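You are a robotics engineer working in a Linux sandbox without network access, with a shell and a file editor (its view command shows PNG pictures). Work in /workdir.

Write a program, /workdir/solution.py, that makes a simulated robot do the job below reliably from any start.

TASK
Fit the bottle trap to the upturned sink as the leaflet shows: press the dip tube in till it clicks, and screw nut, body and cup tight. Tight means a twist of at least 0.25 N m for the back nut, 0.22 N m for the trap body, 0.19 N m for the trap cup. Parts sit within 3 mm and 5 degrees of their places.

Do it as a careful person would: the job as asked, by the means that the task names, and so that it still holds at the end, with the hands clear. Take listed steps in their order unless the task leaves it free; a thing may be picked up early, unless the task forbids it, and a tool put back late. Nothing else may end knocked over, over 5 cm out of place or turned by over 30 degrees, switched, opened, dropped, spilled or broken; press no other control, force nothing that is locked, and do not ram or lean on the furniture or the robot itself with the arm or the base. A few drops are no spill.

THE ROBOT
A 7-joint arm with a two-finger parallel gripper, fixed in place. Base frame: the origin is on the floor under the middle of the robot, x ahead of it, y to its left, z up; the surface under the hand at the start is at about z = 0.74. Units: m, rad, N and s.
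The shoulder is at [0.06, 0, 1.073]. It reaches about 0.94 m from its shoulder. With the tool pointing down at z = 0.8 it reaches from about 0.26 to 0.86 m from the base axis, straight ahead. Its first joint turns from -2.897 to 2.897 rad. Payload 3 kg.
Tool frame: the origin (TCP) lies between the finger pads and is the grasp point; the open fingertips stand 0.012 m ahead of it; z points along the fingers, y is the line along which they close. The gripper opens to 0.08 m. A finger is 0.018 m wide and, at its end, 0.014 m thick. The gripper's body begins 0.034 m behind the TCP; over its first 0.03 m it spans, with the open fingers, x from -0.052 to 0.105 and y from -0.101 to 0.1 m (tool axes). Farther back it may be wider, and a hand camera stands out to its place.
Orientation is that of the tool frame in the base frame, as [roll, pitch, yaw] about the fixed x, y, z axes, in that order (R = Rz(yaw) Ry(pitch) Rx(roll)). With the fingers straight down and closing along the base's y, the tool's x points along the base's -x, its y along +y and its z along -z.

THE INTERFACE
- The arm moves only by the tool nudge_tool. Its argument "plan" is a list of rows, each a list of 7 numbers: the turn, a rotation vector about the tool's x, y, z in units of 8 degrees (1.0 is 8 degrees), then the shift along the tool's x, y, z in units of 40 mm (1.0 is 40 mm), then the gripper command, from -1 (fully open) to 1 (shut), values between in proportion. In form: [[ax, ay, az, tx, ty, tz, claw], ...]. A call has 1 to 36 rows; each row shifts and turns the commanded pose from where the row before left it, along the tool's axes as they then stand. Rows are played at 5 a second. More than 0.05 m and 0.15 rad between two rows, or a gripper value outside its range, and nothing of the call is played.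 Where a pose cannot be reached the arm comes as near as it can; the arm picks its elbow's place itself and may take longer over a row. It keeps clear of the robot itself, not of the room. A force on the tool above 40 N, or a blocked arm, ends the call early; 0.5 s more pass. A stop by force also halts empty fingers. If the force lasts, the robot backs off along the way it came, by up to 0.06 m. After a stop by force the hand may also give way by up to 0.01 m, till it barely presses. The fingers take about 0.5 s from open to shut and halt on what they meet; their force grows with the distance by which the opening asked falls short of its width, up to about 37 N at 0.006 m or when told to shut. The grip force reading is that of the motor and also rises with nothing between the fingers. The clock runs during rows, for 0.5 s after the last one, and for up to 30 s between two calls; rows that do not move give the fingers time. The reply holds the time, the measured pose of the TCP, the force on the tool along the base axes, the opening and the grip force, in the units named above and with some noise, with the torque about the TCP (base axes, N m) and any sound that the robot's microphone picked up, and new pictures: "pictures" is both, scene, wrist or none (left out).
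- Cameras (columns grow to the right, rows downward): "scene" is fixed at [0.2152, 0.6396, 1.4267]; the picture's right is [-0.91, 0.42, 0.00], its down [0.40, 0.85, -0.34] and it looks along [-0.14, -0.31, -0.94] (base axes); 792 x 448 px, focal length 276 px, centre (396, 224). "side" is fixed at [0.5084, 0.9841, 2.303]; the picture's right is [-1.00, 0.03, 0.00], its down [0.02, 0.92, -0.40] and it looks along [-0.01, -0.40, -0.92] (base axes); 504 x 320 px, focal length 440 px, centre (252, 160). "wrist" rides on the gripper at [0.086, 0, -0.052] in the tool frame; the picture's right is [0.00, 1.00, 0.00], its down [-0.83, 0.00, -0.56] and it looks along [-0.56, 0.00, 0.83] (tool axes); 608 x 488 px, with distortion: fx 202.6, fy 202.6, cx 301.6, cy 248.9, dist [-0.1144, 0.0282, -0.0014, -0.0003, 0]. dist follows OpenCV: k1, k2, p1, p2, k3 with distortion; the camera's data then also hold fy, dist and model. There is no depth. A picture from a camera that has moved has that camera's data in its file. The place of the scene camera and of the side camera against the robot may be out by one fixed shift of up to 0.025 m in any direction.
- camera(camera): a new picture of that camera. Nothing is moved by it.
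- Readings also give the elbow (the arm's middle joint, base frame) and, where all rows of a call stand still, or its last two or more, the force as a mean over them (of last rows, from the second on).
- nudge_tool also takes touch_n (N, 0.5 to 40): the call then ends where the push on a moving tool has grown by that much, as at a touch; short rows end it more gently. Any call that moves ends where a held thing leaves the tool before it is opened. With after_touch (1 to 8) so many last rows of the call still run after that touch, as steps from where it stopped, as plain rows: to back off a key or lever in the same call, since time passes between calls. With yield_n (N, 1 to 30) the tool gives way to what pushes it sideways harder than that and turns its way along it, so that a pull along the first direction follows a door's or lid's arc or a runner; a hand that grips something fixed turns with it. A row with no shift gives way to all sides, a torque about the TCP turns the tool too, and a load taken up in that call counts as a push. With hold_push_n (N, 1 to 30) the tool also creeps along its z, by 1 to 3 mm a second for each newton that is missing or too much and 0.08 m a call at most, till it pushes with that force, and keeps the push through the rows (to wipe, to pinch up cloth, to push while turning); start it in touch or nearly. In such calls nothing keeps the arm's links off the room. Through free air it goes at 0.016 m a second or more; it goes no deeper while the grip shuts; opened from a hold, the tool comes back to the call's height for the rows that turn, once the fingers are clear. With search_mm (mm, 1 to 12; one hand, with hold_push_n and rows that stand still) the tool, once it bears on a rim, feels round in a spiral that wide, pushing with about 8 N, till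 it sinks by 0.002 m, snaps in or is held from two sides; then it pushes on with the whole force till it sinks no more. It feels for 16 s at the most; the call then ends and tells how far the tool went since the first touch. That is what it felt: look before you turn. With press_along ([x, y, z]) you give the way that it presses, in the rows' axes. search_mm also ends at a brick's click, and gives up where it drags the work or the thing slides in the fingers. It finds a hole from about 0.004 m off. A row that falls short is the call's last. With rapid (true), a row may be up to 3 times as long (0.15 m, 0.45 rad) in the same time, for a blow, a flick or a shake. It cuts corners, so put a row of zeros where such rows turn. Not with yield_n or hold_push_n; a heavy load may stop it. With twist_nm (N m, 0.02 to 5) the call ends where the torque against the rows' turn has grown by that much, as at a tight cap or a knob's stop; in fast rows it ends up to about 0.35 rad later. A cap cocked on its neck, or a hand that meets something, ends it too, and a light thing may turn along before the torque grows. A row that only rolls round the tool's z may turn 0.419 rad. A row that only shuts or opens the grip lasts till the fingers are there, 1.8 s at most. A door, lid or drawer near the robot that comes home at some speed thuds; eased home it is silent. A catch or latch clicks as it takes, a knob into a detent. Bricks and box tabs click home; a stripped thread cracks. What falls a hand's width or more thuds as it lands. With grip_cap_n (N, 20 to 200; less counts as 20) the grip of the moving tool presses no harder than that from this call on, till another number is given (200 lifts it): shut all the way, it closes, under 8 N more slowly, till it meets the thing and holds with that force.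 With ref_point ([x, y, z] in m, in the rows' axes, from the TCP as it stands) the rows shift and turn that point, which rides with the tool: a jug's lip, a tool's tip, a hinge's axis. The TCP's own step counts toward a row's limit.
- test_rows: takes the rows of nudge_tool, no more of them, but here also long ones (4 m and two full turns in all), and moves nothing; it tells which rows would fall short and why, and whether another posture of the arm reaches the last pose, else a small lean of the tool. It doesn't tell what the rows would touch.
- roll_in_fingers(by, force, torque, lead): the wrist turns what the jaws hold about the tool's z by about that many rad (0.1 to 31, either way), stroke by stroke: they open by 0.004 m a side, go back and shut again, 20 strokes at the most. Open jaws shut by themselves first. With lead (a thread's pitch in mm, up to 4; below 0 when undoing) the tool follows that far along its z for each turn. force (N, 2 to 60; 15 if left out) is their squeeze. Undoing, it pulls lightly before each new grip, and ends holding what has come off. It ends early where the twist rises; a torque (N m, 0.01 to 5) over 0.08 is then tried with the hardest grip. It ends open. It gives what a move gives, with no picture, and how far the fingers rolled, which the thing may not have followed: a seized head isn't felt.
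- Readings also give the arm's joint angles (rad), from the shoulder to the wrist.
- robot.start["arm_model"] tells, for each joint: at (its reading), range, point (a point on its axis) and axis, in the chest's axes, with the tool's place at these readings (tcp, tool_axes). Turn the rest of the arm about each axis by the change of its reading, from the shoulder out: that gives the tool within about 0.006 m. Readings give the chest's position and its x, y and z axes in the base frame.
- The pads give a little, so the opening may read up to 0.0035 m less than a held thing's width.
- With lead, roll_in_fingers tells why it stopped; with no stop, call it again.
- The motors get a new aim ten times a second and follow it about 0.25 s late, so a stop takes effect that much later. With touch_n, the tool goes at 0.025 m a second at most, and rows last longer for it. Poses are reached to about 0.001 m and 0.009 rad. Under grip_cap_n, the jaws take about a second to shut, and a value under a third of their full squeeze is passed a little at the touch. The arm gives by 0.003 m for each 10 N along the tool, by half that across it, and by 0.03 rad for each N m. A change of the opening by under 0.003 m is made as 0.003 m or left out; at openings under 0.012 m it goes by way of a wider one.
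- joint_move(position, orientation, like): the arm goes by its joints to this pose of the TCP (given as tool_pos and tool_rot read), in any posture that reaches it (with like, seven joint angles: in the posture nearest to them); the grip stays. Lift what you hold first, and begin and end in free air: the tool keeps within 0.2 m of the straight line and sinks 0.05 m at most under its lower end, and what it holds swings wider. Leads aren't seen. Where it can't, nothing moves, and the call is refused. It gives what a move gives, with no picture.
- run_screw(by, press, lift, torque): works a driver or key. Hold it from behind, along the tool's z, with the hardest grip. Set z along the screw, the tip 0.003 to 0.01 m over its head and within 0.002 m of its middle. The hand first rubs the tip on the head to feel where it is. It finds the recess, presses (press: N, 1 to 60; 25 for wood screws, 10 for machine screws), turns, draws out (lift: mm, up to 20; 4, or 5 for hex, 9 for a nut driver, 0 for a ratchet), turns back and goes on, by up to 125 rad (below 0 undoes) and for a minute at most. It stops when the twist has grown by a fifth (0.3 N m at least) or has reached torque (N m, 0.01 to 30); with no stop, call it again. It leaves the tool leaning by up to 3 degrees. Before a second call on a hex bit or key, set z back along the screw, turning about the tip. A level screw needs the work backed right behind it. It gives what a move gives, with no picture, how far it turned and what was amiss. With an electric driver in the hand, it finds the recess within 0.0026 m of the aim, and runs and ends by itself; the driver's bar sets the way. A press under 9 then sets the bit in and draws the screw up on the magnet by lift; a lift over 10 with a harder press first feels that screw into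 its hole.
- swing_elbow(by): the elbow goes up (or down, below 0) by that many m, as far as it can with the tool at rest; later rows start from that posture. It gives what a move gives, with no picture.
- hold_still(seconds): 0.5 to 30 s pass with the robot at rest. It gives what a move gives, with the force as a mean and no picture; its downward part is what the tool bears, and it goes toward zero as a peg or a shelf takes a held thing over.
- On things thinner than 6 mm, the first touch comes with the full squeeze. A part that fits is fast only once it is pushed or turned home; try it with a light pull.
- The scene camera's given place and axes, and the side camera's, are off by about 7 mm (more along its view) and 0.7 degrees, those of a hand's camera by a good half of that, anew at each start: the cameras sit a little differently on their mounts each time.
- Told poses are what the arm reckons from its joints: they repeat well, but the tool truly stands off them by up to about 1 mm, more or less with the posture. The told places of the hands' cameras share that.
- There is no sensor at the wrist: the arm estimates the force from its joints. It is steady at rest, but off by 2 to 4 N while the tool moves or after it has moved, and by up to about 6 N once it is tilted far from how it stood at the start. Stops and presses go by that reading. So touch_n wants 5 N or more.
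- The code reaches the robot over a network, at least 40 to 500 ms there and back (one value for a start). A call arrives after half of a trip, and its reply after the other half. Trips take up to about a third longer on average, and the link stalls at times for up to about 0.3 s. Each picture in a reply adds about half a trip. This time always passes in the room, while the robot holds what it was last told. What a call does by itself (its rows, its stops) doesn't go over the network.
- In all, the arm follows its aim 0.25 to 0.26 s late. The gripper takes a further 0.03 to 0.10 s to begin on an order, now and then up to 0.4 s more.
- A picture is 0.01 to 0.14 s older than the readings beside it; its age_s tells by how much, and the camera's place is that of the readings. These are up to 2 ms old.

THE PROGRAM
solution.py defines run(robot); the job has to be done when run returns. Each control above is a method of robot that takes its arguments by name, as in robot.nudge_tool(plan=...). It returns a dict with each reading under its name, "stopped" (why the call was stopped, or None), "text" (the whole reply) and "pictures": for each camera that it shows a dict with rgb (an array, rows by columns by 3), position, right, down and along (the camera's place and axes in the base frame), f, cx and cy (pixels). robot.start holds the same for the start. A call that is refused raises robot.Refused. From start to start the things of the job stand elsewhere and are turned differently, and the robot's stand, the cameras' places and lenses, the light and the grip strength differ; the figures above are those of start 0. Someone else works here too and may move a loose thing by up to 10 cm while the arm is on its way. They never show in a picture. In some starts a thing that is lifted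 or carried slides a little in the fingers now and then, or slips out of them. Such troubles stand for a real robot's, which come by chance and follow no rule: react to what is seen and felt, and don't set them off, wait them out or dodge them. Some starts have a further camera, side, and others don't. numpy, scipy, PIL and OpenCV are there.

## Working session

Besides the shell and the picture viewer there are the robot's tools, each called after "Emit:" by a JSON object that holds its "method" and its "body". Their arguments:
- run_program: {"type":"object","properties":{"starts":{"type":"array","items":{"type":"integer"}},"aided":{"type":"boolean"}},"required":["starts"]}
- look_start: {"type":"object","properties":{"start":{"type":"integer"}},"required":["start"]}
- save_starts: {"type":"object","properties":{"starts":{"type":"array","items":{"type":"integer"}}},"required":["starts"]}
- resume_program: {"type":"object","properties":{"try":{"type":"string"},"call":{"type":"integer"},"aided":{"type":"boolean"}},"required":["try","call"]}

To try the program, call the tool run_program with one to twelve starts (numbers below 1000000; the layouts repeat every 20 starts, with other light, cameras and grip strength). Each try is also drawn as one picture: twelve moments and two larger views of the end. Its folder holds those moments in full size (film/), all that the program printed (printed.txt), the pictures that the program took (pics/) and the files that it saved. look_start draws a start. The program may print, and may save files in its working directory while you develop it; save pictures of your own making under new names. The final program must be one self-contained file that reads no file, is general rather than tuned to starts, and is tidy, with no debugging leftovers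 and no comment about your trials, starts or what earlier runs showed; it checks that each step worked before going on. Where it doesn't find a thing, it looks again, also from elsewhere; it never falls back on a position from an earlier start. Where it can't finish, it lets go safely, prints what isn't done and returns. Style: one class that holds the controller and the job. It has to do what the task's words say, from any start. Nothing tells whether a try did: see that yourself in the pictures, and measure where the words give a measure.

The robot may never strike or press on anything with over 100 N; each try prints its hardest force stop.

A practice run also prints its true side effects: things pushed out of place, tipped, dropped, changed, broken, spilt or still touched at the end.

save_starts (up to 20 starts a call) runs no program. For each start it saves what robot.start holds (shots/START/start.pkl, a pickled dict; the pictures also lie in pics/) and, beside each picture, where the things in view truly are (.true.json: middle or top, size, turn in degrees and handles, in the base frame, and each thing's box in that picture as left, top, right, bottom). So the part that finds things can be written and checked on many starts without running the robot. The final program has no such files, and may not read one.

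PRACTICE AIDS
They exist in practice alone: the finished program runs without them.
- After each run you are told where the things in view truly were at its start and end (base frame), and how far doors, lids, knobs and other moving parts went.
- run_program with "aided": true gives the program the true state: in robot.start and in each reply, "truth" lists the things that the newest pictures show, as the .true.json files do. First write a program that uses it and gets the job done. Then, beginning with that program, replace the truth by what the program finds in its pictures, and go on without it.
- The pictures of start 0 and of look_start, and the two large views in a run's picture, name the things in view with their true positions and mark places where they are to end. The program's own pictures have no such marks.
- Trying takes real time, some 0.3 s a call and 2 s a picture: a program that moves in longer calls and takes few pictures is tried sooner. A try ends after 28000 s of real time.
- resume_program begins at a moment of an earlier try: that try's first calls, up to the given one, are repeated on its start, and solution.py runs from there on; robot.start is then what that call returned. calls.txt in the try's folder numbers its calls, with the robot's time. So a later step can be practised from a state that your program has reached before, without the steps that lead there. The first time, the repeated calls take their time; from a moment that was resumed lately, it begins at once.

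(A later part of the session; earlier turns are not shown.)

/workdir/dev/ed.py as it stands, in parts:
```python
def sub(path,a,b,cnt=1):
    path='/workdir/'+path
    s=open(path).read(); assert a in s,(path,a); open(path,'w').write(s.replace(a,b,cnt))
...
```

```bash
cd /workdir; cat src/70_handling.py
```

```text
    # ------------------------------------------------------------------ picking and putting down

    @staticmethod
    def grasp(yaw, slant, height):
        """A tool pose in a part's frame: closing along `yaw`, slanted from the part's axis, at a height on it."""
        return pose(height * Z, turn(heading(yaw) * slant) @ axes(-Z, heading(yaw + np.pi / 2)))

    def grasps(self, name, T, kind):
        """Grasps of a kind on a part at pose T, as (cost, grasp, width, skew), the cheapest first.

        'fitting' and 'righting' grasps take the part by its top end; 'across' is square to its axis.
        A skewed grasp turns the part about the vertical as the fingers close.
        """
        width, _, lows = GRIPS[name]
        level = bearing(np.cross(Z, T[2, :3]))
        yaws = np.arange(6) * np.pi / 3 if name == 'nut' else level + np.arange(90) * 4 * DEG
        if kind == 'across':
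            spots = ACROSS.get(name, [(self.shapes[name].centre[2] / MM, width)])
            choices = [(0.25 * i + abs(angle - 90) / 40 + abs(skew) / 12, slant, height, across, skew)
                       for i, (height, across) in enumerate(spots) for angle in range(50, 141, 10)
                       for slant in (angle, -angle) for skew in (SKEWS if name == 'tube' else (0,))]
        else:
            slants = FITTING_SLANTS.get(name, RING_SLANTS) if kind == 'fitting' else RIGHTING_SLANTS
            choices = [(i + min(abs(abs(slant) - abs(slants[0])) / 12, 2.5), slant,
                        low + 12 * np.cos(slant * DEG) + 9 * abs(np.sin(slant * DEG)), width, 0)
                       for i, low in enumerate(lows) for slant in slants]
        found = []
        for cost, slant, height, width, skew in choices:
            backs = (0,) if abs(slant) < 32 else (3, 6, 8.5) if name == 'tube' else (0, 3, 6)
            for yaw in yaws:
                G = self.grasp(yaw, slant * DEG, height * MM) @ pose(SEAL_WALL * Y * (name == 'seal'))
                rise = T[2, :3] @ G[:3, :3]
                if rise[2] < -np.cos(52 * DEG) and self.within_reach(self.swivelled(T, G, skew * DEG) @ G):
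                    askew = 3 * abs(rise[1]) * (len(backs) > 1)
                    found += [(cost + 0.012 * back ** 2 + askew, G @ pose(-back * MM * Z), width * MM, skew * DEG)
                              for back in backs]
        return sorted(found, key=lambda item: item[0])

    @staticmethod
    def swivelled(T, G, angle):
        """A part's pose T, turned about the vertical through a grasp on it."""
        R, pivot = turn(Z * angle), place(T, G[2, 3] * Z)
        return pose(pivot - R @ pivot, R) @ T

    def crowding(self, name, T, width, opening):
        """A cost for how close the hand comes to things on its way into a grasp; infinite if it would touch."""
        cost = 0
        for back, gape, ignore in ((0, opening, ()), (0, width, (name,)),
                                   (12 * MM, opening, ()), (24 * MM, opening, ()), (APPROACH, opening, ())):
            points, need = hand_skin(round(gape, 4))
            gaps = self.gap(place(T, points - back * Z), self.others(self.held, *ignore), 0.012) - need
            if gaps.min() < -0.4 * MM:
                return np.inf
            cost += (np.maximum(1 - gaps / (6 * MM), 0) ** 2).sum() / 12
        return cost

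    def retrial(self, T):
        """A cost for a tool pose that is like ones tried before."""
        return sum(np.linalg.norm((T - old)[:3, 3]) < 15 * MM and np.trace(T[:3, :3].T @ old[:3, :3]) > 2.9
                   for old in self.tried) * 1.5

    def plan_grasp(self, name, kind):
        """The best grasp of a kind on a part where it is, or None."""
        T, best, least = self.things[name], None, np.inf
        for cost, G, width, skew in self.grasps(name, T, kind):
            if cost > least - 0.15:
                break
            turned = self.swivelled(T, G, skew)
            tool, span = turned @ G, width / np.cos(skew) + 18 * MM * abs(np.tan(skew))
            cost += self.retrial(tool)
            crowding, opening = min((self.crowding(name, tool, width, opening), opening)
                                    for opening in np.minimum([span + 16 * MM, span + 9 * MM], 0.08))
            if cost + crowding > least - 0.15 or crowding == np.inf:
                continue
            if skew and self.gap(place(turned, self.shapes[name].skin), self.others(name), 0).min() < -2.5 * MM:
                continue
            posture = self.posture(tool)
            if posture is not None and self.posture(tool @ pose(-APPROACH * Z)) is not None:
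                total = cost + crowding + self.strain(posture)
                if total < least:
                    best, least = SimpleNamespace(cost=total, grasp=G, width=width, opening=opening, skew=skew), total
        return best

    def pick(self, name, plan):
        """Takes a part by a planned grasp, lifts it clear and sees that it is in the hand."""
        G = plan.grasp
        self.tried.append(self.swivelled(self.things[name], G, plan.skew) @ G)
        self.grip(plan.opening)
        self.travel(self.tried[-1] @ pose(-APPROACH * Z))
        views, hiders = [self.picture()], self.others(name, *BOARDS)
        T = self.fit(name, self.things[name], views, (1.5 * MM, 1.5 * MM, 0.1 * MM, 0.002, 0.002, 0.005), hiders)
        if (self.merit(name, T, views, 0.15) < 0.8 * SURE[name]
                or np.linalg.norm((T - self.things[name])[:3, 3]) > 5 * MM):
            raise RuntimeError(f'the {name} is not where it was')
        self.things[name], T = T, self.swivelled(T, G, plan.skew)
        goal = T @ G
        if self.move(goal @ pose(-4 * MM * Z), 3 * MM, touch_n=8) or self.move(goal, MM, touch_n=8):
            if local(self.tool, goal[:3, 3])[2] > 2 * MM:
                self.withdraw()
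                raise RuntimeError(f'the fingers met something beside the {name}')
            self.withdraw(0.8 * MM)
        self.grip(GRIPS[name][1] * MM)
        least = (0.25 if name == 'gasket' else 1) * plan.width - 5 * MM
        if not least < self.reading['opening'] < plan.width + 5 * MM + 0.01 * abs(plan.skew):
            self.grip(plan.opening)
            self.withdraw()
            raise RuntimeError(f'the fingers missed the {name}')
        if name == 'gasket':
            spin = pose(R=turn(Z * (bearing(G[:3, 1]) - np.pi / 2)))
            T, G = T @ spin, spin.T @ G
        self.held, self.load, self.span = name, np.linalg.inv(G), plan.width
        self.load[[0, 2], 3] = (np.linalg.inv(self.tool) @ T)[[0, 2], 3]
        self.rise(max(TABLE + (HEIGHTS[name][0] + 20) * MM - T[2, 3], 0.02) if self.near_axis(name) else 0.04, 8 * MM)
        self.check_load(self.picture())

    def release(self):
        self.things[self.held] = self.tool @ self.load
        self.held = self.load = None
        self.grip(self.span + 11 * MM)

    def free_spots(self):
        """Places on the boards, the roomy and near ones first."""
        spots = np.concatenate([place(self.things[board], level_grid(75 * MM, 25 * MM) + (BOARD - TABLE) * Z)
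                                for board in BOARDS])
        room = np.minimum(self.gap(spots + 0.02 * Z, self.others(self.held, *BOARDS), floor=-1), 0.11)
        cost = (-room + 0.4 * np.maximum(np.abs(np.linalg.norm(spots[:, :2], axis=1) - 0.58) - 0.08, 0)
                + 0.08 * np.linalg.norm(spots - self.tool[:3, 3], axis=1))
        return spots[np.argsort(cost)]

    def rest_turn(self):
        """How the held part is turned to be put down: standing if it can be, else lying, or for a ring, toppling upright."""
        name, hand = self.held, self.load[:3, :3].T
        slant = np.arccos(np.clip(-hand[2, 2], -1, 1))
        tilt = max(slant - 60 * DEG, 0) if name in RINGS else np.pi / 2 * (name == 'tube' or slant > 72 * DEG)
        side = unit(np.cross(Z, X if name == 'body' else hand[:, 1]))
        side *= np.copysign(1, -side @ hand[:, 2])
        return axes(np.cos(tilt) * Z + np.sin(tilt) * side, np.cos(tilt) * side - np.sin(tilt) * Z).T

    def plan_rest(self):
        """The tool pose that sets the held part on a free spot, and how far over it the hand must let go."""
        name, unload, R = self.held, np.linalg.inv(self.load), self.rest_turn()
        long = name != 'cup' and abs(R[2, 2]) < 0.1
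        hand = R @ unload[:3, :3]
        ahead = X if long else hand[:, 2] if abs(hand[2, 2]) < 0.95 else -hand[:, 0]
        for drop in (0, 0.012, 0.025, 0.04, 0.055):
            if self.gap(place(shifted(self.resting(name, R, 2 * X), (drop + 4 * MM) * Z) @ unload, PALM), ()).min() < 0:
                continue
            for spot in self.free_spots()[:30]:
                options = []
                for yaw in np.arange(-5, 7) * np.pi / 6:
                    T = shifted(self.resting(name, turn(Z * (bearing(spot) + yaw - bearing(ahead))) @ R, spot), drop * Z)
                    if self.gap(place(T, self.shapes[name].skin[::3]) + 6 * MM * Z, self.others(name), 0.01).min() < 5 * MM:
                        continue
                    crowding = self.crowding(name, shifted(T, 4 * MM * Z) @ unload, self.span, self.span + 0.014)
                    posture = self.posture(T @ unload) if crowding < 3 else None
                    if posture is not None:
                        cost = crowding + self.strain(posture) + self.retrial(T @ unload) + (0.8 if long else 0.1) * abs(yaw)
                        options.append((cost, T @ unload))
                if options:
                    return min(options, key=lambda item: item[0])[1], drop
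        raise RuntimeError(f'there is no room to put the {name} down')

    def put_down(self):
        """Sets the held part on a free spot and draws the hand back."""
        goal, drop = self.plan_rest()
        part = goal @ self.load
        self.tried.append(goal)
        self.travel(shifted(goal, 0.03 * Z))
        self.check_load(self.picture(), strict=False)
        goal = part @ np.linalg.inv(self.load)
        self.move(shifted(goal, 0.025 * Z))
        if not self.move(shifted(goal, 5 * MM * Z), 3 * MM, touch_n=7) and not drop:
            self.rise(-9 * MM, MM, touch_n=6)
        self.rise(MM)
        self.tried.pop()
        name = self.held
        self.release()
        if drop:
            self.things[name] = self.resting(name, self.things[name][:3, :3], self.centre(name))
        self.withdraw()

    def bare_spots(self):
        """Places where the overview shows nothing but wood, the near ones first."""
        cells, tint, seen = self.chart(self.overview, self.things['sink'][:3, 3], 0.66, TABLE)
        wood = ndimage.binary_closing(seen & (tint[..., 1] - tint[..., 2] > 0.2), iterations=2)
        room = ndimage.distance_transform_edt(wood)[::8, ::8] * 3 * MM
        cells = cells[::8, ::8]
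        cost = 0.15 * np.linalg.norm(cells - self.tool[:3, 3], axis=-1) - np.minimum(room, 0.07)
        return cells[room > 0.035][np.argsort(cost[room > 0.035])]

    def chamfer(self, view):
        """Near 1 if the held tube's bottom end shows chamfered against the wood, near 0 if it shows square."""
        hand = SimpleNamespace(**{**vars(view), 'tool': np.linalg.inv(self.load)})
        corner = np.round(self.project(hand, 3 * MM * Z)).astype(int) - 48
        patch = cv2.getRectSubPix(view.warmth, (97, 97), tuple(corner + 48.0)).ravel()
        v, u = np.mgrid[-48:49, -48:49].reshape(2, -1) / 48

        def silhouette(outline, blur, change):
            rings = np.array([(r + change[2]) * heading(a) + z * Z for r, z in outline for a in np.arange(72) * 5 * DEG])
            hull = cv2.convexHull(((self.project(hand, rings * MM) + change[:2] - corner + 0.5) * 8 - 0.5).astype(np.float32))
            fine = cv2.fillConvexPoly(np.zeros((776, 776), np.uint8), np.round(hull * 16).astype(np.int32), 255, shift=4)
            return cv2.GaussianBlur(cv2.resize(fine / 255.0, (97, 97), interpolation=cv2.INTER_AREA), (0, 0), blur).ravel()

        square, cut, fits = ((13, 0), (13, 50)), ((12, 0), (13, 2), (13, 50)), []
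        for blur in (0.7, 1.0, 1.4, 2.0, 2.8):
            change = np.zeros(3)
            for _ in range(4):
                plain, other = silhouette(square, blur, change), silhouette(cut, blur, change)
                slopes = [silhouette(square, blur, change + step) - silhouette(square, blur, change - step)
                          for step in np.eye(3) / 2]
                rows = np.column_stack([plain, other - plain, *slopes, np.ones_like(u), u, v, plain * u, plain * v])
                rim = ndimage.gaussian_filter((plain * (1 - plain)).reshape(97, 97), 2).ravel() > 0.004
                weights = np.linalg.lstsq(rows[rim], patch[rim], rcond=None)[0]
                change += np.clip(weights[2:5] / weights[0], -1.5, 1.5)
            fits.append((np.std(rows[rim] @ weights - patch[rim]), weights[1] / weights[0]))
        return min(fits)[1]

    def measure_chamfer(self):
        """Holds the tube's bottom end over bare wood and measures its chamfer."""
        end, eye = self.load[:3, 3], self.mount[:3, 3]
        level = axes(eye - end, self.load[:3, 2]).T
        for spot in self.bare_spots()[:60:3]:
            for yaw in (0, 0.8, -0.8, 1.6, -1.6):
                R = turn(Z * (bearing(spot) + np.pi + yaw)) @ level
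                T = pose(spot + 0.11 * Z - R @ end, R)
                if self.room(T, self.opening, load=self.load) > 0.025 and self.posture(T) is not None:
                    self.travel(T)
                    view = self.picture()
                    self.check_load(view)
                    return self.chamfer(view)
        raise RuntimeError('there is no bare wood to see the tube against')

    def flip_tube(self):
        """Takes the tube's other end for its bottom."""
        self.things['tube'] = self.things['tube'] @ TUBE_FLIP
        self.chamfers.reverse()
        if self.held:
            self.load = self.load @ TUBE_FLIP

    def tube_is_right(self):
        """Whether the held tube's free end is the chamfered one."""
        if self.chamfers[0] is None:
            if self.chamfers[1] is not None and self.chamfers[1] < 0.45:
                return True
            self.chamfers[0] = self.measure_chamfer()
        return self.chamfers[0] > (0.7 if self.chamfers[1] is None else self.chamfers[1])

    def fetch(self, name):
        """Ends with a part in the hand as it is to be fitted, standing it up or turning it round on the way."""
        for _ in range(5):
            if not (self.near_axis(name) and self.seen_on_stack(name)):
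                self.locate(name)
            plan = self.plan_grasp(name, 'fitting')
            if name == 'tube' and self.chamfers == [None, None]:
                self.flip_tube()
                other = self.plan_grasp(name, 'fitting')
                if other and (not plan or other.cost < plan.cost):
                    plan = other
                else:
                    self.flip_tube()
            if plan:
                self.pick(name, plan)
                if name != 'tube' or self.tube_is_right():
                    return
                self.flip_tube()
            else:
                plan = name != 'tube' and self.plan_grasp(name, 'righting') or self.plan_grasp(name, 'across')
                if not plan:
                    raise RuntimeError(f'the {name} cannot be grasped where it lies')
                self.pick(name, plan)
            self.put_down()
        raise RuntimeError(f'the {name} does not come to lie well')
```

```bash
cd /workdir; cat src/80_job.py src/90_run.py; cat dev/harness.py dev/mk.sh dev/x.sh
```

```text
    # ------------------------------------------------------------------ the job

    def axis(self, height=0.0):
        """The point of the stack's axis at a height (mm) over the table."""
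        return self.things['sink'][:3, 3] * [1, 1, 0] + (TABLE + height * MM) * Z

    def near_axis(self, name):
        return name in self.things and np.linalg.norm((self.centre(name) - self.axis())[:2]) < 0.04

    def track_stack(self, views):
        """Follows the sink, by the body on it where it is out of view; returns whether it was about where expected."""
        found = self.held != 'tube' and self.track_sink(views)
        if not found and 'body' in self.done:
            old, hiders = self.things['body'], self.others('body', 'leaflet', *BOARDS)
            T = self.fit('body', old, views, SWIVELLING, hiders, (3, 2, 1.5, 1, 1))
            found = self.score('body', T, views, hiders, 0.1) > SURE['body']
            if found and np.linalg.norm((T - old)[:3, 3]) > 3 * MM:
                self.shift_sink(shifted(self.things['sink'], (T - old)[:3, 3]))
        if not found:
            self.locate_sink()
        return found

    def seen_on_stack(self, name):
        """Looks for a part on the stack and records its pose; returns whether it is there."""
        rim, _, home = HEIGHTS[name]
        target = home + min(2 * self.shapes[name].centre[2] / MM, 70)
        views = self.look_at(self.axis(target), 0.17, lean=0.2)
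        if not self.track_stack(views):
            views = self.look_at(self.axis(target), 0.17, lean=0.2)
        yaws = {'nut': np.arange(4) * 15, 'body': np.arange(24) * 15}.get(name, [0])
        leans = {'seal': (12, 30, 48), 'washer': (12, 30, 48), 'nut': (15,), 'gasket': (12, 25)}.get(name, ())
        leans = [(X, 0)] + [(heading(k * np.pi / 6), lean * DEG) for lean in leans for k in range(12)]
        guesses = [pose(self.axis(height) + 21 * MM * (1 - np.cos(lean)) * np.cross(hinge, Z),
                        turn(hinge * lean) @ turn(Z * yaw * DEG))
                   for yaw in yaws for hinge, lean in leans for height in np.arange(home, min(rim, home + 50) + 6, 8)
                   if lean < 20 * DEG or height > rim - 16]
        shifts = np.concatenate([level_grid(4 * MM, 2 * MM) + lift * MM * Z for lift in np.arange(-4, 4, 1.5)])
        hiders = self.others(name, 'leaflet', *BOARDS)
        poses = [self.fit(name, T, views, [3 * MM] * 3 + [0.1] * 3, hiders, (2, 1.5, 1, 1))
                 for T in self.sweep(name, views, guesses, shifts, hiders)[:5]]
        poses += [self.fit(name, pose(T[:3, 3], axes(Z, T[:3, 0])), views, (MM, MM, 2 * MM, 0.001, 0.001, 0.05), hiders,
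                           (1.5, 1, 1)) for T in poses[:2]]
        merit, T = max(((self.merit(name, T, views, 0.15) + 0.03 * (tilt_of(T) < DEG), T) for T in poses),
                       key=lambda item: item[0])
        if merit > SURE[name]:
            self.things[name] = T
        return merit > SURE[name]

    def inspect(self, name):
        """Whether a part is seen at home; one that is not even on its way there counts as loose again."""
        seen = self.seen_on_stack(name)
        T, tilt = self.things[name], tilt_of(self.things[name])
        rim, _, home = HEIGHTS[name]
        aside = np.linalg.norm((T[:3, 3] - self.axis())[:2])
        if name in ('seal', 'washer'):
            started = aside < 11 * MM and tilt < 60 * DEG
        else:
            started = aside < 2.5 * MM and tilt < 8 * DEG and (name == 'gasket' or T[2, 3] < self.axis(rim - 2)[2])
        if name in self.stacked:
            self.stacked.remove(name)
        if seen and started:
            self.stacked.append(name)
        return seen and started and tilt < 11 * DEG and T[2, 3] < self.axis(home + 3.5)[2]

    def fitting_turn(self, name):
        """The turn about the axis at which the held part is best set on the stack."""
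        options, unload = [], np.linalg.inv(self.load)
        for yaw in np.arange(18) * 20 * DEG:
            T = pose(self.axis(max(HEIGHTS[name][1], 112)), turn(Z * yaw)) @ unload
            room = self.room(T, self.span + 11 * MM)
            posture = self.posture(T) if room > -4 * MM else None
            if posture is not None:
                wanted = -2.4 if name in THREADED else 0
                options.append((self.strain(posture) + 0.2 * abs(posture[6] - wanted) - 50 * min(room, 0.01), yaw))
        if not options:
            raise RuntimeError(f'the {name} cannot be brought to the sink as it is held')
        return turn(Z * min(options)[1])

    def hover(self, name):
        """Brings the held part just over the stack, true to its axis; returns its turn about that axis."""
        height, R = HEIGHTS[name][0], None
        for attempt in range(6):
            if R is None:
                R = self.fitting_turn(name)
                self.travel(pose(self.axis(height + 30), R) @ np.linalg.inv(self.load))
            else:
                self.move(pose(self.axis(height + 9), R) @ np.linalg.inv(self.load), 8 * MM)
            view = self.picture()
            self.check_load(view)
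            if not self.track_stack([view]):
                R = None
            elif np.linalg.norm(self.things[name][:3, 3] - self.axis(height + 9)) < 2 * MM + 0.5 * MM * attempt:
                return R
        raise RuntimeError(f'the {name} does not come to rest over the sink')

    def lower(self, height):
        """Lets the held part down till it touches or its bottom is at a height (mm); returns the height reached."""
        def level():
            return ((self.tool @ self.load)[2, 3] - TABLE) / MM

        self.rise((height - level()) * MM, MM, touch_n=6)
        return level()

    def set_on(self, name):
        """Sets the held part on the stack, feeling round for the way where it lands on a rim."""
        rim, entered, _ = HEIGHTS[name]
        R, unload, height = self.hover(name), np.linalg.inv(self.load), rim
        for aside in PROBES:
            self.move(pose(self.axis(height + (6 if name == 'seal' else 3)) + aside, R) @ unload, 3 * MM)
            height = self.lower(entered - 0.5 * (name in LAID_ON) - 3 * (name in THREADED))
            if name in LAID_ON or height < min(entered + 10, (rim + entered) / 2) or name == 'washer' and height < rim - 8:
                break
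            self.rise(3.5 * MM)
        else:
            self.rise((rim + 15 - height) * MM, 5 * MM)
            raise RuntimeError(f'the {name} does not find its way')
        self.stacked.append(name)
        if name in THREADED and self.tool[2, 2] < -np.cos(2 * DEG):
            self.held = None
            return
        self.rise(0.7 * MM)
        self.release()
        self.withdraw()

    def stand_over(self, height, opening, facing):
        """Brings the tool upright over the stack, its fingertips at a height (mm), true to the axis."""
        self.grip(opening)
        for _ in range(3):
            self.travel(pose(self.axis(height + 12), self.downward(facing)))
            if self.track_stack([self.picture()]):
                break
        self.move(pose(self.axis(height + 12), self.downward(facing)))

    def comb(self, name):
        """Strokes a ring that hangs on the tail down with the fingertips, first nudging its high side off the rim."""
        rim, outward, high = HEIGHTS[name][0], bearing(self.axis()), -heading(bearing(self.things[name][:3, 2]))
        facing = outward + (bearing(high) - outward) % np.pi - np.pi / 2
        if tilt_of(self.things[name]) > 20 * DEG:
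            self.stand_over(rim + 24, 0, facing)
            for height, way, pace in ((rim + 36, -12, 10), (rim + 14, -12, 2), (rim + 14, 7, 1.5), (rim + 30, 7, 8)):
                self.move(pose(self.axis(height) + way * MM * high, self.downward(facing)), pace * MM, touch_n=7)
        self.stand_over(rim + 18, 47 * MM, facing)
        self.rise(self.axis(HEIGHTS[name][2] + 20)[2] - self.tool[2, 3], 1.5 * MM, touch_n=7)
        self.rise(self.axis(160)[2] - self.tool[2, 3], 8 * MM)
        return True

    def press(self, name):
        """Presses the gasket or the tube with the fingertips; returns whether it has gone home."""
        length = 2 * self.shapes[name].centre[2]
        top = (place(self.things[name], length * Z)[2] - TABLE) / MM
        self.stand_over(top + 10, 24 * MM if name == 'gasket' else 12 * MM, bearing(self.axis()))
        self.rise(-20 * MM, MM, touch_n=6)
        self.sounds = ''
        for force in (12, 18, 23, 27, 30, 30):
            self.push(force)
            down = self.tool[2, 3] - 12 * MM - length < self.axis(HEIGHTS[name][2] + 1.5)[2]
            home = self.clicked() if name == 'tube' else down and force > 20
            if home:
                break
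        self.push(*np.arange(force - 8, 4, -8).tolist(), 2)
        self.rise(0.03, 8 * MM)
        return home or name == 'tube' and self.resists_pull()

    def clicked(self):
        return 'snap' in self.sounds or 'click' in self.sounds

    def resists_pull(self):
        """Tries the tube with a light pull."""
        self.grip(44 * MM)
        self.move(pose(self.axis(HEIGHTS['tube'][2] + 94), self.aim[:3, :3]), 5 * MM)
        self.grip(0)
        fast = self.rise(8 * MM, 0.5 * MM, touch_n=6)
        self.grip(44 * MM)
        self.rise(0.03, 8 * MM)
        return fast

    def regrip(self, name):
        """Takes a threaded part anew from above, with the wrist wound back."""
        width, _, (low,) = GRIPS[name]
        if self.load is None:
            top = (self.things[name][2, 3] - TABLE + 2 * self.shapes[name].centre[2]) / MM
            self.stand_over(max(top, 134) + 10, (width + 18) * MM, bearing(self.axis()) + 2.6)
        else:
            self.things[name] = self.tool @ self.load
            self.grip((width + 18) * MM)
        T, angle = self.things[name], -2.6 - self.joints[6]
        if name == 'nut':
            angle += (bearing(T[:3, :3].T @ self.tool[:3, 1]) - angle + np.pi / 6) % (np.pi / 3) - np.pi / 6
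        self.roll(angle, 0.4)
        bottom = max((T[2, 3] - TABLE) / MM, HEIGHTS[name][2])
        goal = pose(self.axis(bottom + low + 12), axes(-Z, self.aim[:3, 0]))
        if self.move(goal, 3 * MM, **{'touch_n': 8} if self.load is None else {}):
            raise RuntimeError(f'the fingers met the {name}')
        self.grip(0)
        if abs(self.reading['opening'] / MM - width) > 2.5:
            raise RuntimeError(f'the fingers do not sit well on the {name}')
        self.load = np.linalg.inv(self.tool) @ T

    def tighten(self, name):
        """Turns on in small steps, pressing the sink down; returns whether the twist is well over what is asked."""
        twists, tight = [0.2], False
        while not tight and len(twists) < 40 and (len(twists) < 8 or np.mean(twists[-6:]) > 0.13):
            if self.joints[6] > 1.9:
                self.push(2)
                self.regrip(name)
            self.play([(Z * (0.015 if twists[-1] > 0.25 else 0.03), np.zeros(3))] + [STILL] * 3, hold_push_n=16)
            twists.append(self.reading['ft_torque'][2])
            tight = twists[-1] > 0.7 or min(twists[-2:]) > 0.52 or len(twists) > 12 and min(twists[-12:]) > 0.36
        self.push(2)
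        return tight

    def screw(self, name):
        """Screws a part down stroke by stroke; returns whether it came tight."""
        tight, heights = False, []
        while not tight and len(heights) < 14:
            if heights or self.load is None or self.joints[6] > 0:
                self.regrip(name)
            if not heights:
                self.push(4, 8)
            stopped = self.roll(min(STROKE, 1.75 - self.joints[6]), 0.128, 2, hold_push_n=14, twist_nm=0.38)
            if not stopped:
                self.push(2)
            heights.append(((self.tool @ self.load)[2, 3] - TABLE) / MM)
            stuck = len(heights) > 3 and heights[-4] - heights[-1] < 1.2
            if heights[-1] < HEIGHTS[name][2] + 2.5 and (stopped or stuck):
                tight = self.tighten(name)
            elif stuck:
                break
            elif stopped:
                self.roll(-0.8, 0.128)
        self.things[name], self.load = self.tool @ self.load, None
        self.grip((GRIPS[name][0] + 18) * MM)
        self.rise(0.04, 8 * MM)
        return tight

    def install(self, name):
        """Fits one part, and tries again from a fresh look where something goes wrong."""
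        drive = self.screw if name in THREADED else self.comb if name in ('seal', 'washer') else self.press
        for attempt in range(9):
            try:
                if name in self.stacked or self.near_axis(name):
                    self.inspect(name)
                if name not in self.stacked:
                    self.fetch(name)
                    self.set_on(name)
                    if name in ('seal', 'washer', 'gasket') and self.inspect(name) and name != 'gasket':
                        return
                if name in self.stacked:
                    firm = drive(name)
                    if self.inspect(name):
                        if firm:
                            return
                        if name == 'tube':
                            self.stacked.remove(name)
                            self.chamfers = [-np.inf, 0]
            except (RuntimeError, self.robot.Refused) as trouble:
                print(f'{name}: {trouble}')
                self.let_go()
        raise RuntimeError(f'the {name} could not be fitted')

    def let_go(self):
        """Puts down what the hand holds, opens it and lifts it clear."""
        if self.held and self.reading['opening'] > self.opening + 2 * MM:
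            try:
                self.put_down()
            except (RuntimeError, self.robot.Refused) as trouble:
                print(f'{self.held}: {trouble}')
        if self.held:
            T = self.tool @ self.load
            self.things[self.held] = self.resting(self.held, T[:3, :3], place(T, self.shapes[self.held].centre))
            self.chamfers = [None, None]
        self.held = self.load = None
        try:
            self.grip(self.reading['opening'] + 14 * MM)
            self.rise(0.04, 8 * MM)
        except (RuntimeError, self.robot.Refused) as trouble:
            print(trouble)

    def run(self):
        try:
            self.survey()
            for name in PARTS:
                self.install(name)
                self.done.append(name)
                print(f'{name}: fitted')
            self.rise(0.06)
        except (RuntimeError, self.robot.Refused) as trouble:
            print(f'Stopped: {trouble}. Not done: {", ".join(name for name in PARTS if name not in self.done)}.')
            self.let_go()


def run(robot):
    TrapFitter(robot).run()


# ---------------------------------------------------------------- development harness
import pickle, time, traceback, os, sys
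np.set_printoptions(precision=1, suppress=True, linewidth=220)
RESUME = None
STOP_AFTER = None
NAMES={'sink':'upturned steel sink','seal':'rubber seal','washer':'plastic washer','nut':'back nut','gasket':'stepped gasket','body':'trap body','tube':'dip tube','cup':'trap cup','leaflet':'leaflet'}
LOG = open('log.txt', 'w', buffering=1)
class Done(BaseException): pass
class Spy(TrapFitter):
    ncall = 0; depth = 0; truth = {}; nimg = 0; last_views = (); npic = 0
    def log(self, *a): print(f'[{self.ncall} {self.reading["clock"]:.0f}s]', '  ' * self.depth, *a, file=LOG)
    def call(self, control, aim, **k):
        try:
            return super().call(control, aim, **k)
        except self.robot.Refused as e:
            self.log('REFUSED', control, e); raise
        finally:
            self.ncall += 1; r = self.reading
            if r.get('truth') and k.get('pictures'): self.truth = {t['name']: t for t in r['truth']}
            opts = {a: b for a, b in k.items() if a not in ('plan', 'position', 'orientation', 'like')}
            extra = [l for l in r['text'].split('\n') if l.split(':')[0] not in ('clock','tool_pos','tool_rot','wrist_force','ft_torque','opening','grip_force','joint angles','elbow','chest position','chest axes','mean force','stops so far',"joints allow a turn about the tool's z of")]
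            self.log('.', control[:5], len(k.get('plan', '')), opts or '', 'p', np.array(r['tool_pos']) * 1000, 'e', (self.tool - self.aim)[:3, 3] * 1000, 'F', np.array(r['wrist_force']), 'tz %.2f' % r['ft_torque'][2], 'op %.1f' % (r['opening'] * 1000), 'j7 %.2f' % r['joint angles'][6], ' | '.join(extra)[:260] if not k.get('pictures') else (r['stopped'] or ''), r.get('heard') or '')
    def develop(self, picture):
        v = super().develop(picture); v.rgb = picture['rgb']; self.npic += 1; v.n = self.npic; self.last_views = (list(self.last_views) + [v])[-3:]
        pickle.dump(dict(call=self.ncall, pic={k: x for k, x in picture.items() if k != 'rgb'}, reading={k: x for k, x in self.reading.items() if k != 'pictures'},
                         state={k: x for k, x in vars(self).items() if k in ('things', 'load', 'held', 'mount', 'told_mount', 'stacked', 'done')}), open(f'm{v.n:03d}.pkl', 'wb'))
        cv2.imwrite(f'v{v.n:03d}.jpg', v.rgb[::-1, ::-1, ::-1], [cv2.IMWRITE_JPEG_QUALITY, 85])
        return v
    def err(self, name):
        t = self.truth.get(NAMES[name])
        if name not in self.things: return 'unknown'
        s = f'{name} at {self.centre(name) * 1000} tilt {tilt_of(self.things[name]) / DEG:.1f}'
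        return s + (f' err {(self.centre(name) - t["centre"]) * 1000} true tilt {t.get("tilt")}' if t else '')
    def draw(self, tag, name, views, shape=None):
        ims = []
        if name not in self.things: return
        for v in views:
            T = self.things[name]; c = np.round(self.project(v, self.centre(name))); half, scale = 110, 2
            im = cv2.getRectSubPix(v.rgb[:, :, ::-1].copy(), (2 * half + 1, 2 * half + 1), (float(c[0]), float(c[1])))
            im = (255 * (cv2.resize(im, None, fx=scale, fy=scale, interpolation=cv2.INTER_CUBIC) / 255.) ** 0.75).astype('uint8')
            for n, sh, col in ((name, shape or name, (0, 255, 0)), ('sink', 'sink', (255, 0, 255))):
                p, t, o, _ = self.contour(v, sh, self.things[n], self.others(n, 'leaflet', *BOARDS))
                for q in (self.project(v, p) - c + half + 0.5) * scale - 0.5: cv2.circle(im, (int(q[0] * 16), int(q[1] * 16)), 12, col, -1, cv2.LINE_AA, 4)
            im = im[::-1, ::-1].copy(); cv2.putText(im, f'{self.ncall} {tag} {name} v{v.n}', (4, 16), 0, 0.55, (0, 255, 255), 1); ims.append(im)
        for im in ims:
            self.nimg += 1; cv2.imwrite(f'o{self.nimg:03d}_{tag}_{name}.jpg', im, [cv2.IMWRITE_JPEG_QUALITY, 90])
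    def save(self, tag):
        keep = {k: v for k, v in vars(self).items() if k not in ('robot', 'shapes', 'reading', 'last_views') and not callable(v)}
        pickle.dump(keep, open(f's_{tag}_{self.ncall}.pkl', 'wb'))
def brief(x):
    if isinstance(x, np.ndarray): return str(x[:3, 3] * 1000) if x.shape == (4, 4) else str(x * 1000) if x.shape == (3,) else 'arr'
    if isinstance(x, SimpleNamespace): return f'plan(cost {x.cost:.1f} slant {np.arccos(np.clip(-x.grasp[2,2],-1,1))/DEG:.0f} h {x.grasp[2,3]*1000:.0f} op {x.opening*1000:.0f} skew {x.skew/DEG:.0f})' if hasattr(x, 'cost') else 'view'
    if isinstance(x, (list, tuple)): return '[' + ','.join(brief(y) for y in x[:4]) + ']'
    return f'{x:.3f}' if isinstance(x, float) else str(x)
def spy(method, after=None, quiet=False):
    inner = getattr(TrapFitter, method)
    def outer(self, *a, **k):
        if method == 'install': self.save(a[0])
        if not quiet: self.log('>', method, *map(brief, a))
        self.depth += 1; t0 = time.time(); r = None
        try:
            r = inner(self, *a, **k); return r
        except Exception as e:
            r = 'RAISED ' + repr(e)
            if not isinstance(e, (RuntimeError, self.robot.Refused)): self.log(traceback.format_exc())
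            raise
        finally:
            self.depth -= 1
            try: note = after(self, *a) if after else ''
            except Exception as e: note = repr(e)
            self.log('<', method, *(map(brief, a[:1]) if quiet else ()), '=', brief(r), note or '', '(%.0fs)' % (time.time() - t0))
            if method == 'install' and a[0] == STOP_AFTER: raise Done
    setattr(Spy, method, outer)
def a_survey(f):
    return '\n   '.join([''] + [f.err(n) for n in ('sink',) + PARTS] + [f'mount {(f.mount - f.told_mount)[:3, 3] * 1000}'])
def a_loose(f, name, *a): f.draw('loose', name, f.last_views[-2:]); return f.err(name)
def a_stack(f, name): f.draw('stack', name, f.last_views[-2:]); return f.err(name) + ' ' + f.err('sink')
def a_load(f, view, *a):
    n = f.held; f.draw('load', n, [view], f'held {n}' if f'held {n}' in f.shapes else n)
    return f'{f.err(n)} load {f.load[:3, 3] * 1000} axis {f.load[:3, 2] * 100}'
for m in ('install', 'fetch', 'locate', 'locate_sink', 'pick', 'put_down', 'hover', 'set_on', 'comb', 'press', 'screw', 'regrip', 'tighten', 'let_go', 'measure_chamfer', 'resists_pull', 'inspect', 'stand_over'):
    if hasattr(TrapFitter, m): spy(m)
spy('survey', a_survey); spy('confirm_loose', a_loose); spy('seen_on_stack', a_stack); spy('check_load', a_load, True)
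spy('track_stack', lambda f, v: f.err('sink') + ' axis %s' % (f.axis() * 1000), True)
for m in ('plan_grasp', 'lower', 'chamfer', 'match', 'plan_rest'): spy(m, None, True)
def restore(robot, path):
    f = Spy.__new__(Spy); vars(f).update(pickle.load(open(path, 'rb'))); f.robot, f.reading, f.shapes = robot, robot.start, build_shapes()
    f.depth = 0; f.aim = f.tool
    return f
def run(robot):
    t0 = time.time()
    if RESUME:
        f = restore(robot, RESUME); f.survey = lambda: None; inner = f.install
        f.install = lambda name: None if name in f.done else inner(name)
    else:
        f = Spy(robot)
    try: f.run()
    except Done: pass
    print('calls', f.ncall, 'pics', f.npic, 'clock', f.reading['clock'], 'real %.0f' % (time.time() - t0))
# mk.sh [resume-state|-] [stop-after]
cd /workdir; cat src/*.py dev/harness.py > solution.py
[ -n "$1" ] && [ "$1" != - ] && sed -i "s#^RESUME = None#RESUME = '$(realpath $1)'#" solution.py
[ -n "$2" ] && sed -i "s#^STOP_AFTER = None#STOP_AFTER = '$2'#" solution.py
python -c "import solution" && rm -f log.txt
# x.sh experiment.py : solution = src + harness + experiment
cd /workdir; cat src/*.py dev/harness.py $1 > solution.py; python -c "import solution" && rm -f log.txt
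```

```bash
cd /workdir; cat dev/ed.py; python - <<'E'
import sys; sys.path.insert(0,'dev')
from ed import *
sub('dev/harness.py', "f.depth = 0; f.aim = f.tool\n", "f.depth = 0; f.aim = f.tool; vars(f).setdefault('tried', [])\n")
sub('src/80_job.py', """        except (RuntimeError, self.robot.Refused) as trouble:
            print(f'Stopped:""", """        except Exception as trouble:
            print(f'Stopped:""")
sub('src/80_job.py', """            except (RuntimeError, self.robot.Refused) as trouble:
                print(f'{name}: {trouble}')""", """            except (RuntimeError, ValueError, self.robot.Refused) as trouble:
                print(f'{name}: {trouble}')""")
E
sh dev/mk.sh; cat dev/lay.py | head -30; ls shots | head -50
```

```text
def sub(path,a,b,cnt=1):
    path='/workdir/'+path
    s=open(path).read(); assert a in s,(path,a); open(path,'w').write(s.replace(a,b,cnt))
def swap(path,start,end,new):
    path='/workdir/'+path
    s=open(path).read(); a=s.index(start); b=s.index(end,a+1) if end else len(s); open(path,'w').write(s[:a]+new+s[b:])
import json,glob,pickle,numpy as np
np.set_printoptions(precision=3,suppress=True,linewidth=200)
names=set()
for s in range(20):
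    T={};B=[]
    for f in glob.glob(f'shots/{s}/pics/*.true.json'):
        j=json.load(open(f)); 
        for t in (j['things'] if isinstance(j,dict) else j):
            names.add(t['name'])
            if t['name']=='parts board':
                if not any(np.allclose(t['centre'],b['centre']) for b in B): B.append(t)
            else: T[t['name']]=t
    st=pickle.load(open(f'shots/{s}/start.pkl','rb'))
    k=np.array(T['upturned steel sink']['centre'][:2])
    B.sort(key=lambda b:b['centre'][2])
    u=np.array(B[-1]['centre'][:2])-B[0]['centre'][:2] if len(B)==2 else np.array([np.cos(np.radians(B[0]['yaw'])),np.sin(np.radians(B[0]['yaw']))])
    u/=np.linalg.norm(u); v=np.array([-u[1],u[0]]); L=lambda p:np.array([(np.array(p[:2])-k)@u,(np.array(p[:2])-k)@v])
    print(s,'sink r %.2f az %.0f'%(np.hypot(*k),np.degrees(np.arctan2(k[1],k[0]))),'row %.0f'%np.degrees(np.arctan2(u[1],u[0])),'tool',np.array(st['tool_pos']),'B',[(L(b['centre']),b['yaw']) for b in B].__repr__().replace('array',''),'leaf',(L(T['leaflet']['centre']),T['leaflet']['yaw']) if 'leaflet' in T else None,'base',L([0,0]))
print(names)
0
1
10
11
12
13
14
15
16
17
18
19
2
3
4
5
6
7
8
9
```

Emit:
{"method": "run_program", "body": {"starts": [2,0], "aided": true}}

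```text
start 2: the program ran to its end; ended at 1013 s after 497 calls; force stops 0; side effects: none; picture: runs/041_start2/film.png
truly, at the start (base frame, m): upturned steel sink middle [0.371, 0.442, 0.807], turned -45.0 degrees; rubber seal middle [0.149, 0.628, 0.762], turned -51.0 degrees; plastic washer middle [0.08, 0.713, 0.762], turned -51.0 degrees; stepped gasket middle [0.205, 0.706, 0.757], turned 142.0 degrees; back nut middle [0.245, 0.611, 0.759], turned 132.0 degrees; trap body middle [0.517, 0.331, 0.772], turned -142.0 degrees; dip tube middle [0.542, 0.235, 0.764], turned -159.0 degrees; trap cup middle [0.728, 0.204, 0.778], turned -89.0 degrees; parts board middle [0.598, 0.216, 0.761], turned -45.0 degrees
truly, at the end (base frame, m): upturned steel sink middle [0.372, 0.443, 0.807], turned -45.0 degrees; rubber seal middle [0.371, 0.442, 0.83], turned -112.0 degrees; back nut middle [0.372, 0.443, 0.844], turned 41.0 degrees; trap body middle [0.374, 0.429, 0.909], turned -80.0 degrees; trap cup middle [0.372, 0.443, 0.969], turned 145.0 degrees; leaflet middle [0.544, 0.693, 0.873], turned -59.0 degrees
seal: fitted
washer: fitted
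nut: stopped in row 6: the held thing left the tool; the commanded pose is now the measured one
nut: stopped in row 4: the held thing left the tool; the commanded pose is now the measured one
nut: fitted
gasket: fitted
body: fitted
tube: fitted
cup: fitted
calls 497 pics 97 clock 1012.5 real 1338

start 0: the program ran to its end; ended at 1016 s after 463 calls; force stops 0; side effects: none; picture: runs/041_start0/film.png
truly, at the start (base frame, m): upturned steel sink middle [0.502, 0.364, 0.807], turned 26.0 degrees; rubber seal middle [0.338, 0.563, 0.762], turned -45.0 degrees; plastic washer middle [0.26, 0.641, 0.762], turned -45.0 degrees; stepped gasket middle [0.224, 0.548, 0.757], turned 44.0 degrees; back nut middle [0.408, 0.692, 0.756], turned -62.0 degrees; trap body middle [0.739, 0.215, 0.777], turned 6.0 degrees; dip tube middle [0.897, 0.195, 0.761], turned -46.0 degrees; trap cup middle [0.812, 0.074, 0.778], turned 148.0 degrees; parts board middle [0.288, 0.591, 0.75], turned -45.0 degrees
truly, at the end (base frame, m): upturned steel sink middle [0.503, 0.363, 0.807], turned 26.0 degrees; rubber seal middle [0.503, 0.364, 0.83], turned -145.0 degrees; plastic washer middle [0.503, 0.364, 0.835], turned -44.0 degrees; stepped gasket middle [0.504, 0.364, 0.873], turned 85.0 degrees; back nut middle [0.503, 0.363, 0.844], turned 55.0 degrees; trap body middle [0.501, 0.35, 0.909], turned -100.0 degrees; dip tube middle [0.503, 0.363, 0.936], turned -60.0 degrees; trap cup middle [0.503, 0.363, 0.969], turned 26.0 degrees
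seal: fitted
washer: fitted
nut: the fingers do not sit well on the nut
nut: the fingers do not sit well on the nut
nut: fitted
gasket: fitted
body: fitted
tube: fitted
cup: fitted
calls 463 pics 87 clock 1016.0 real 1310
```

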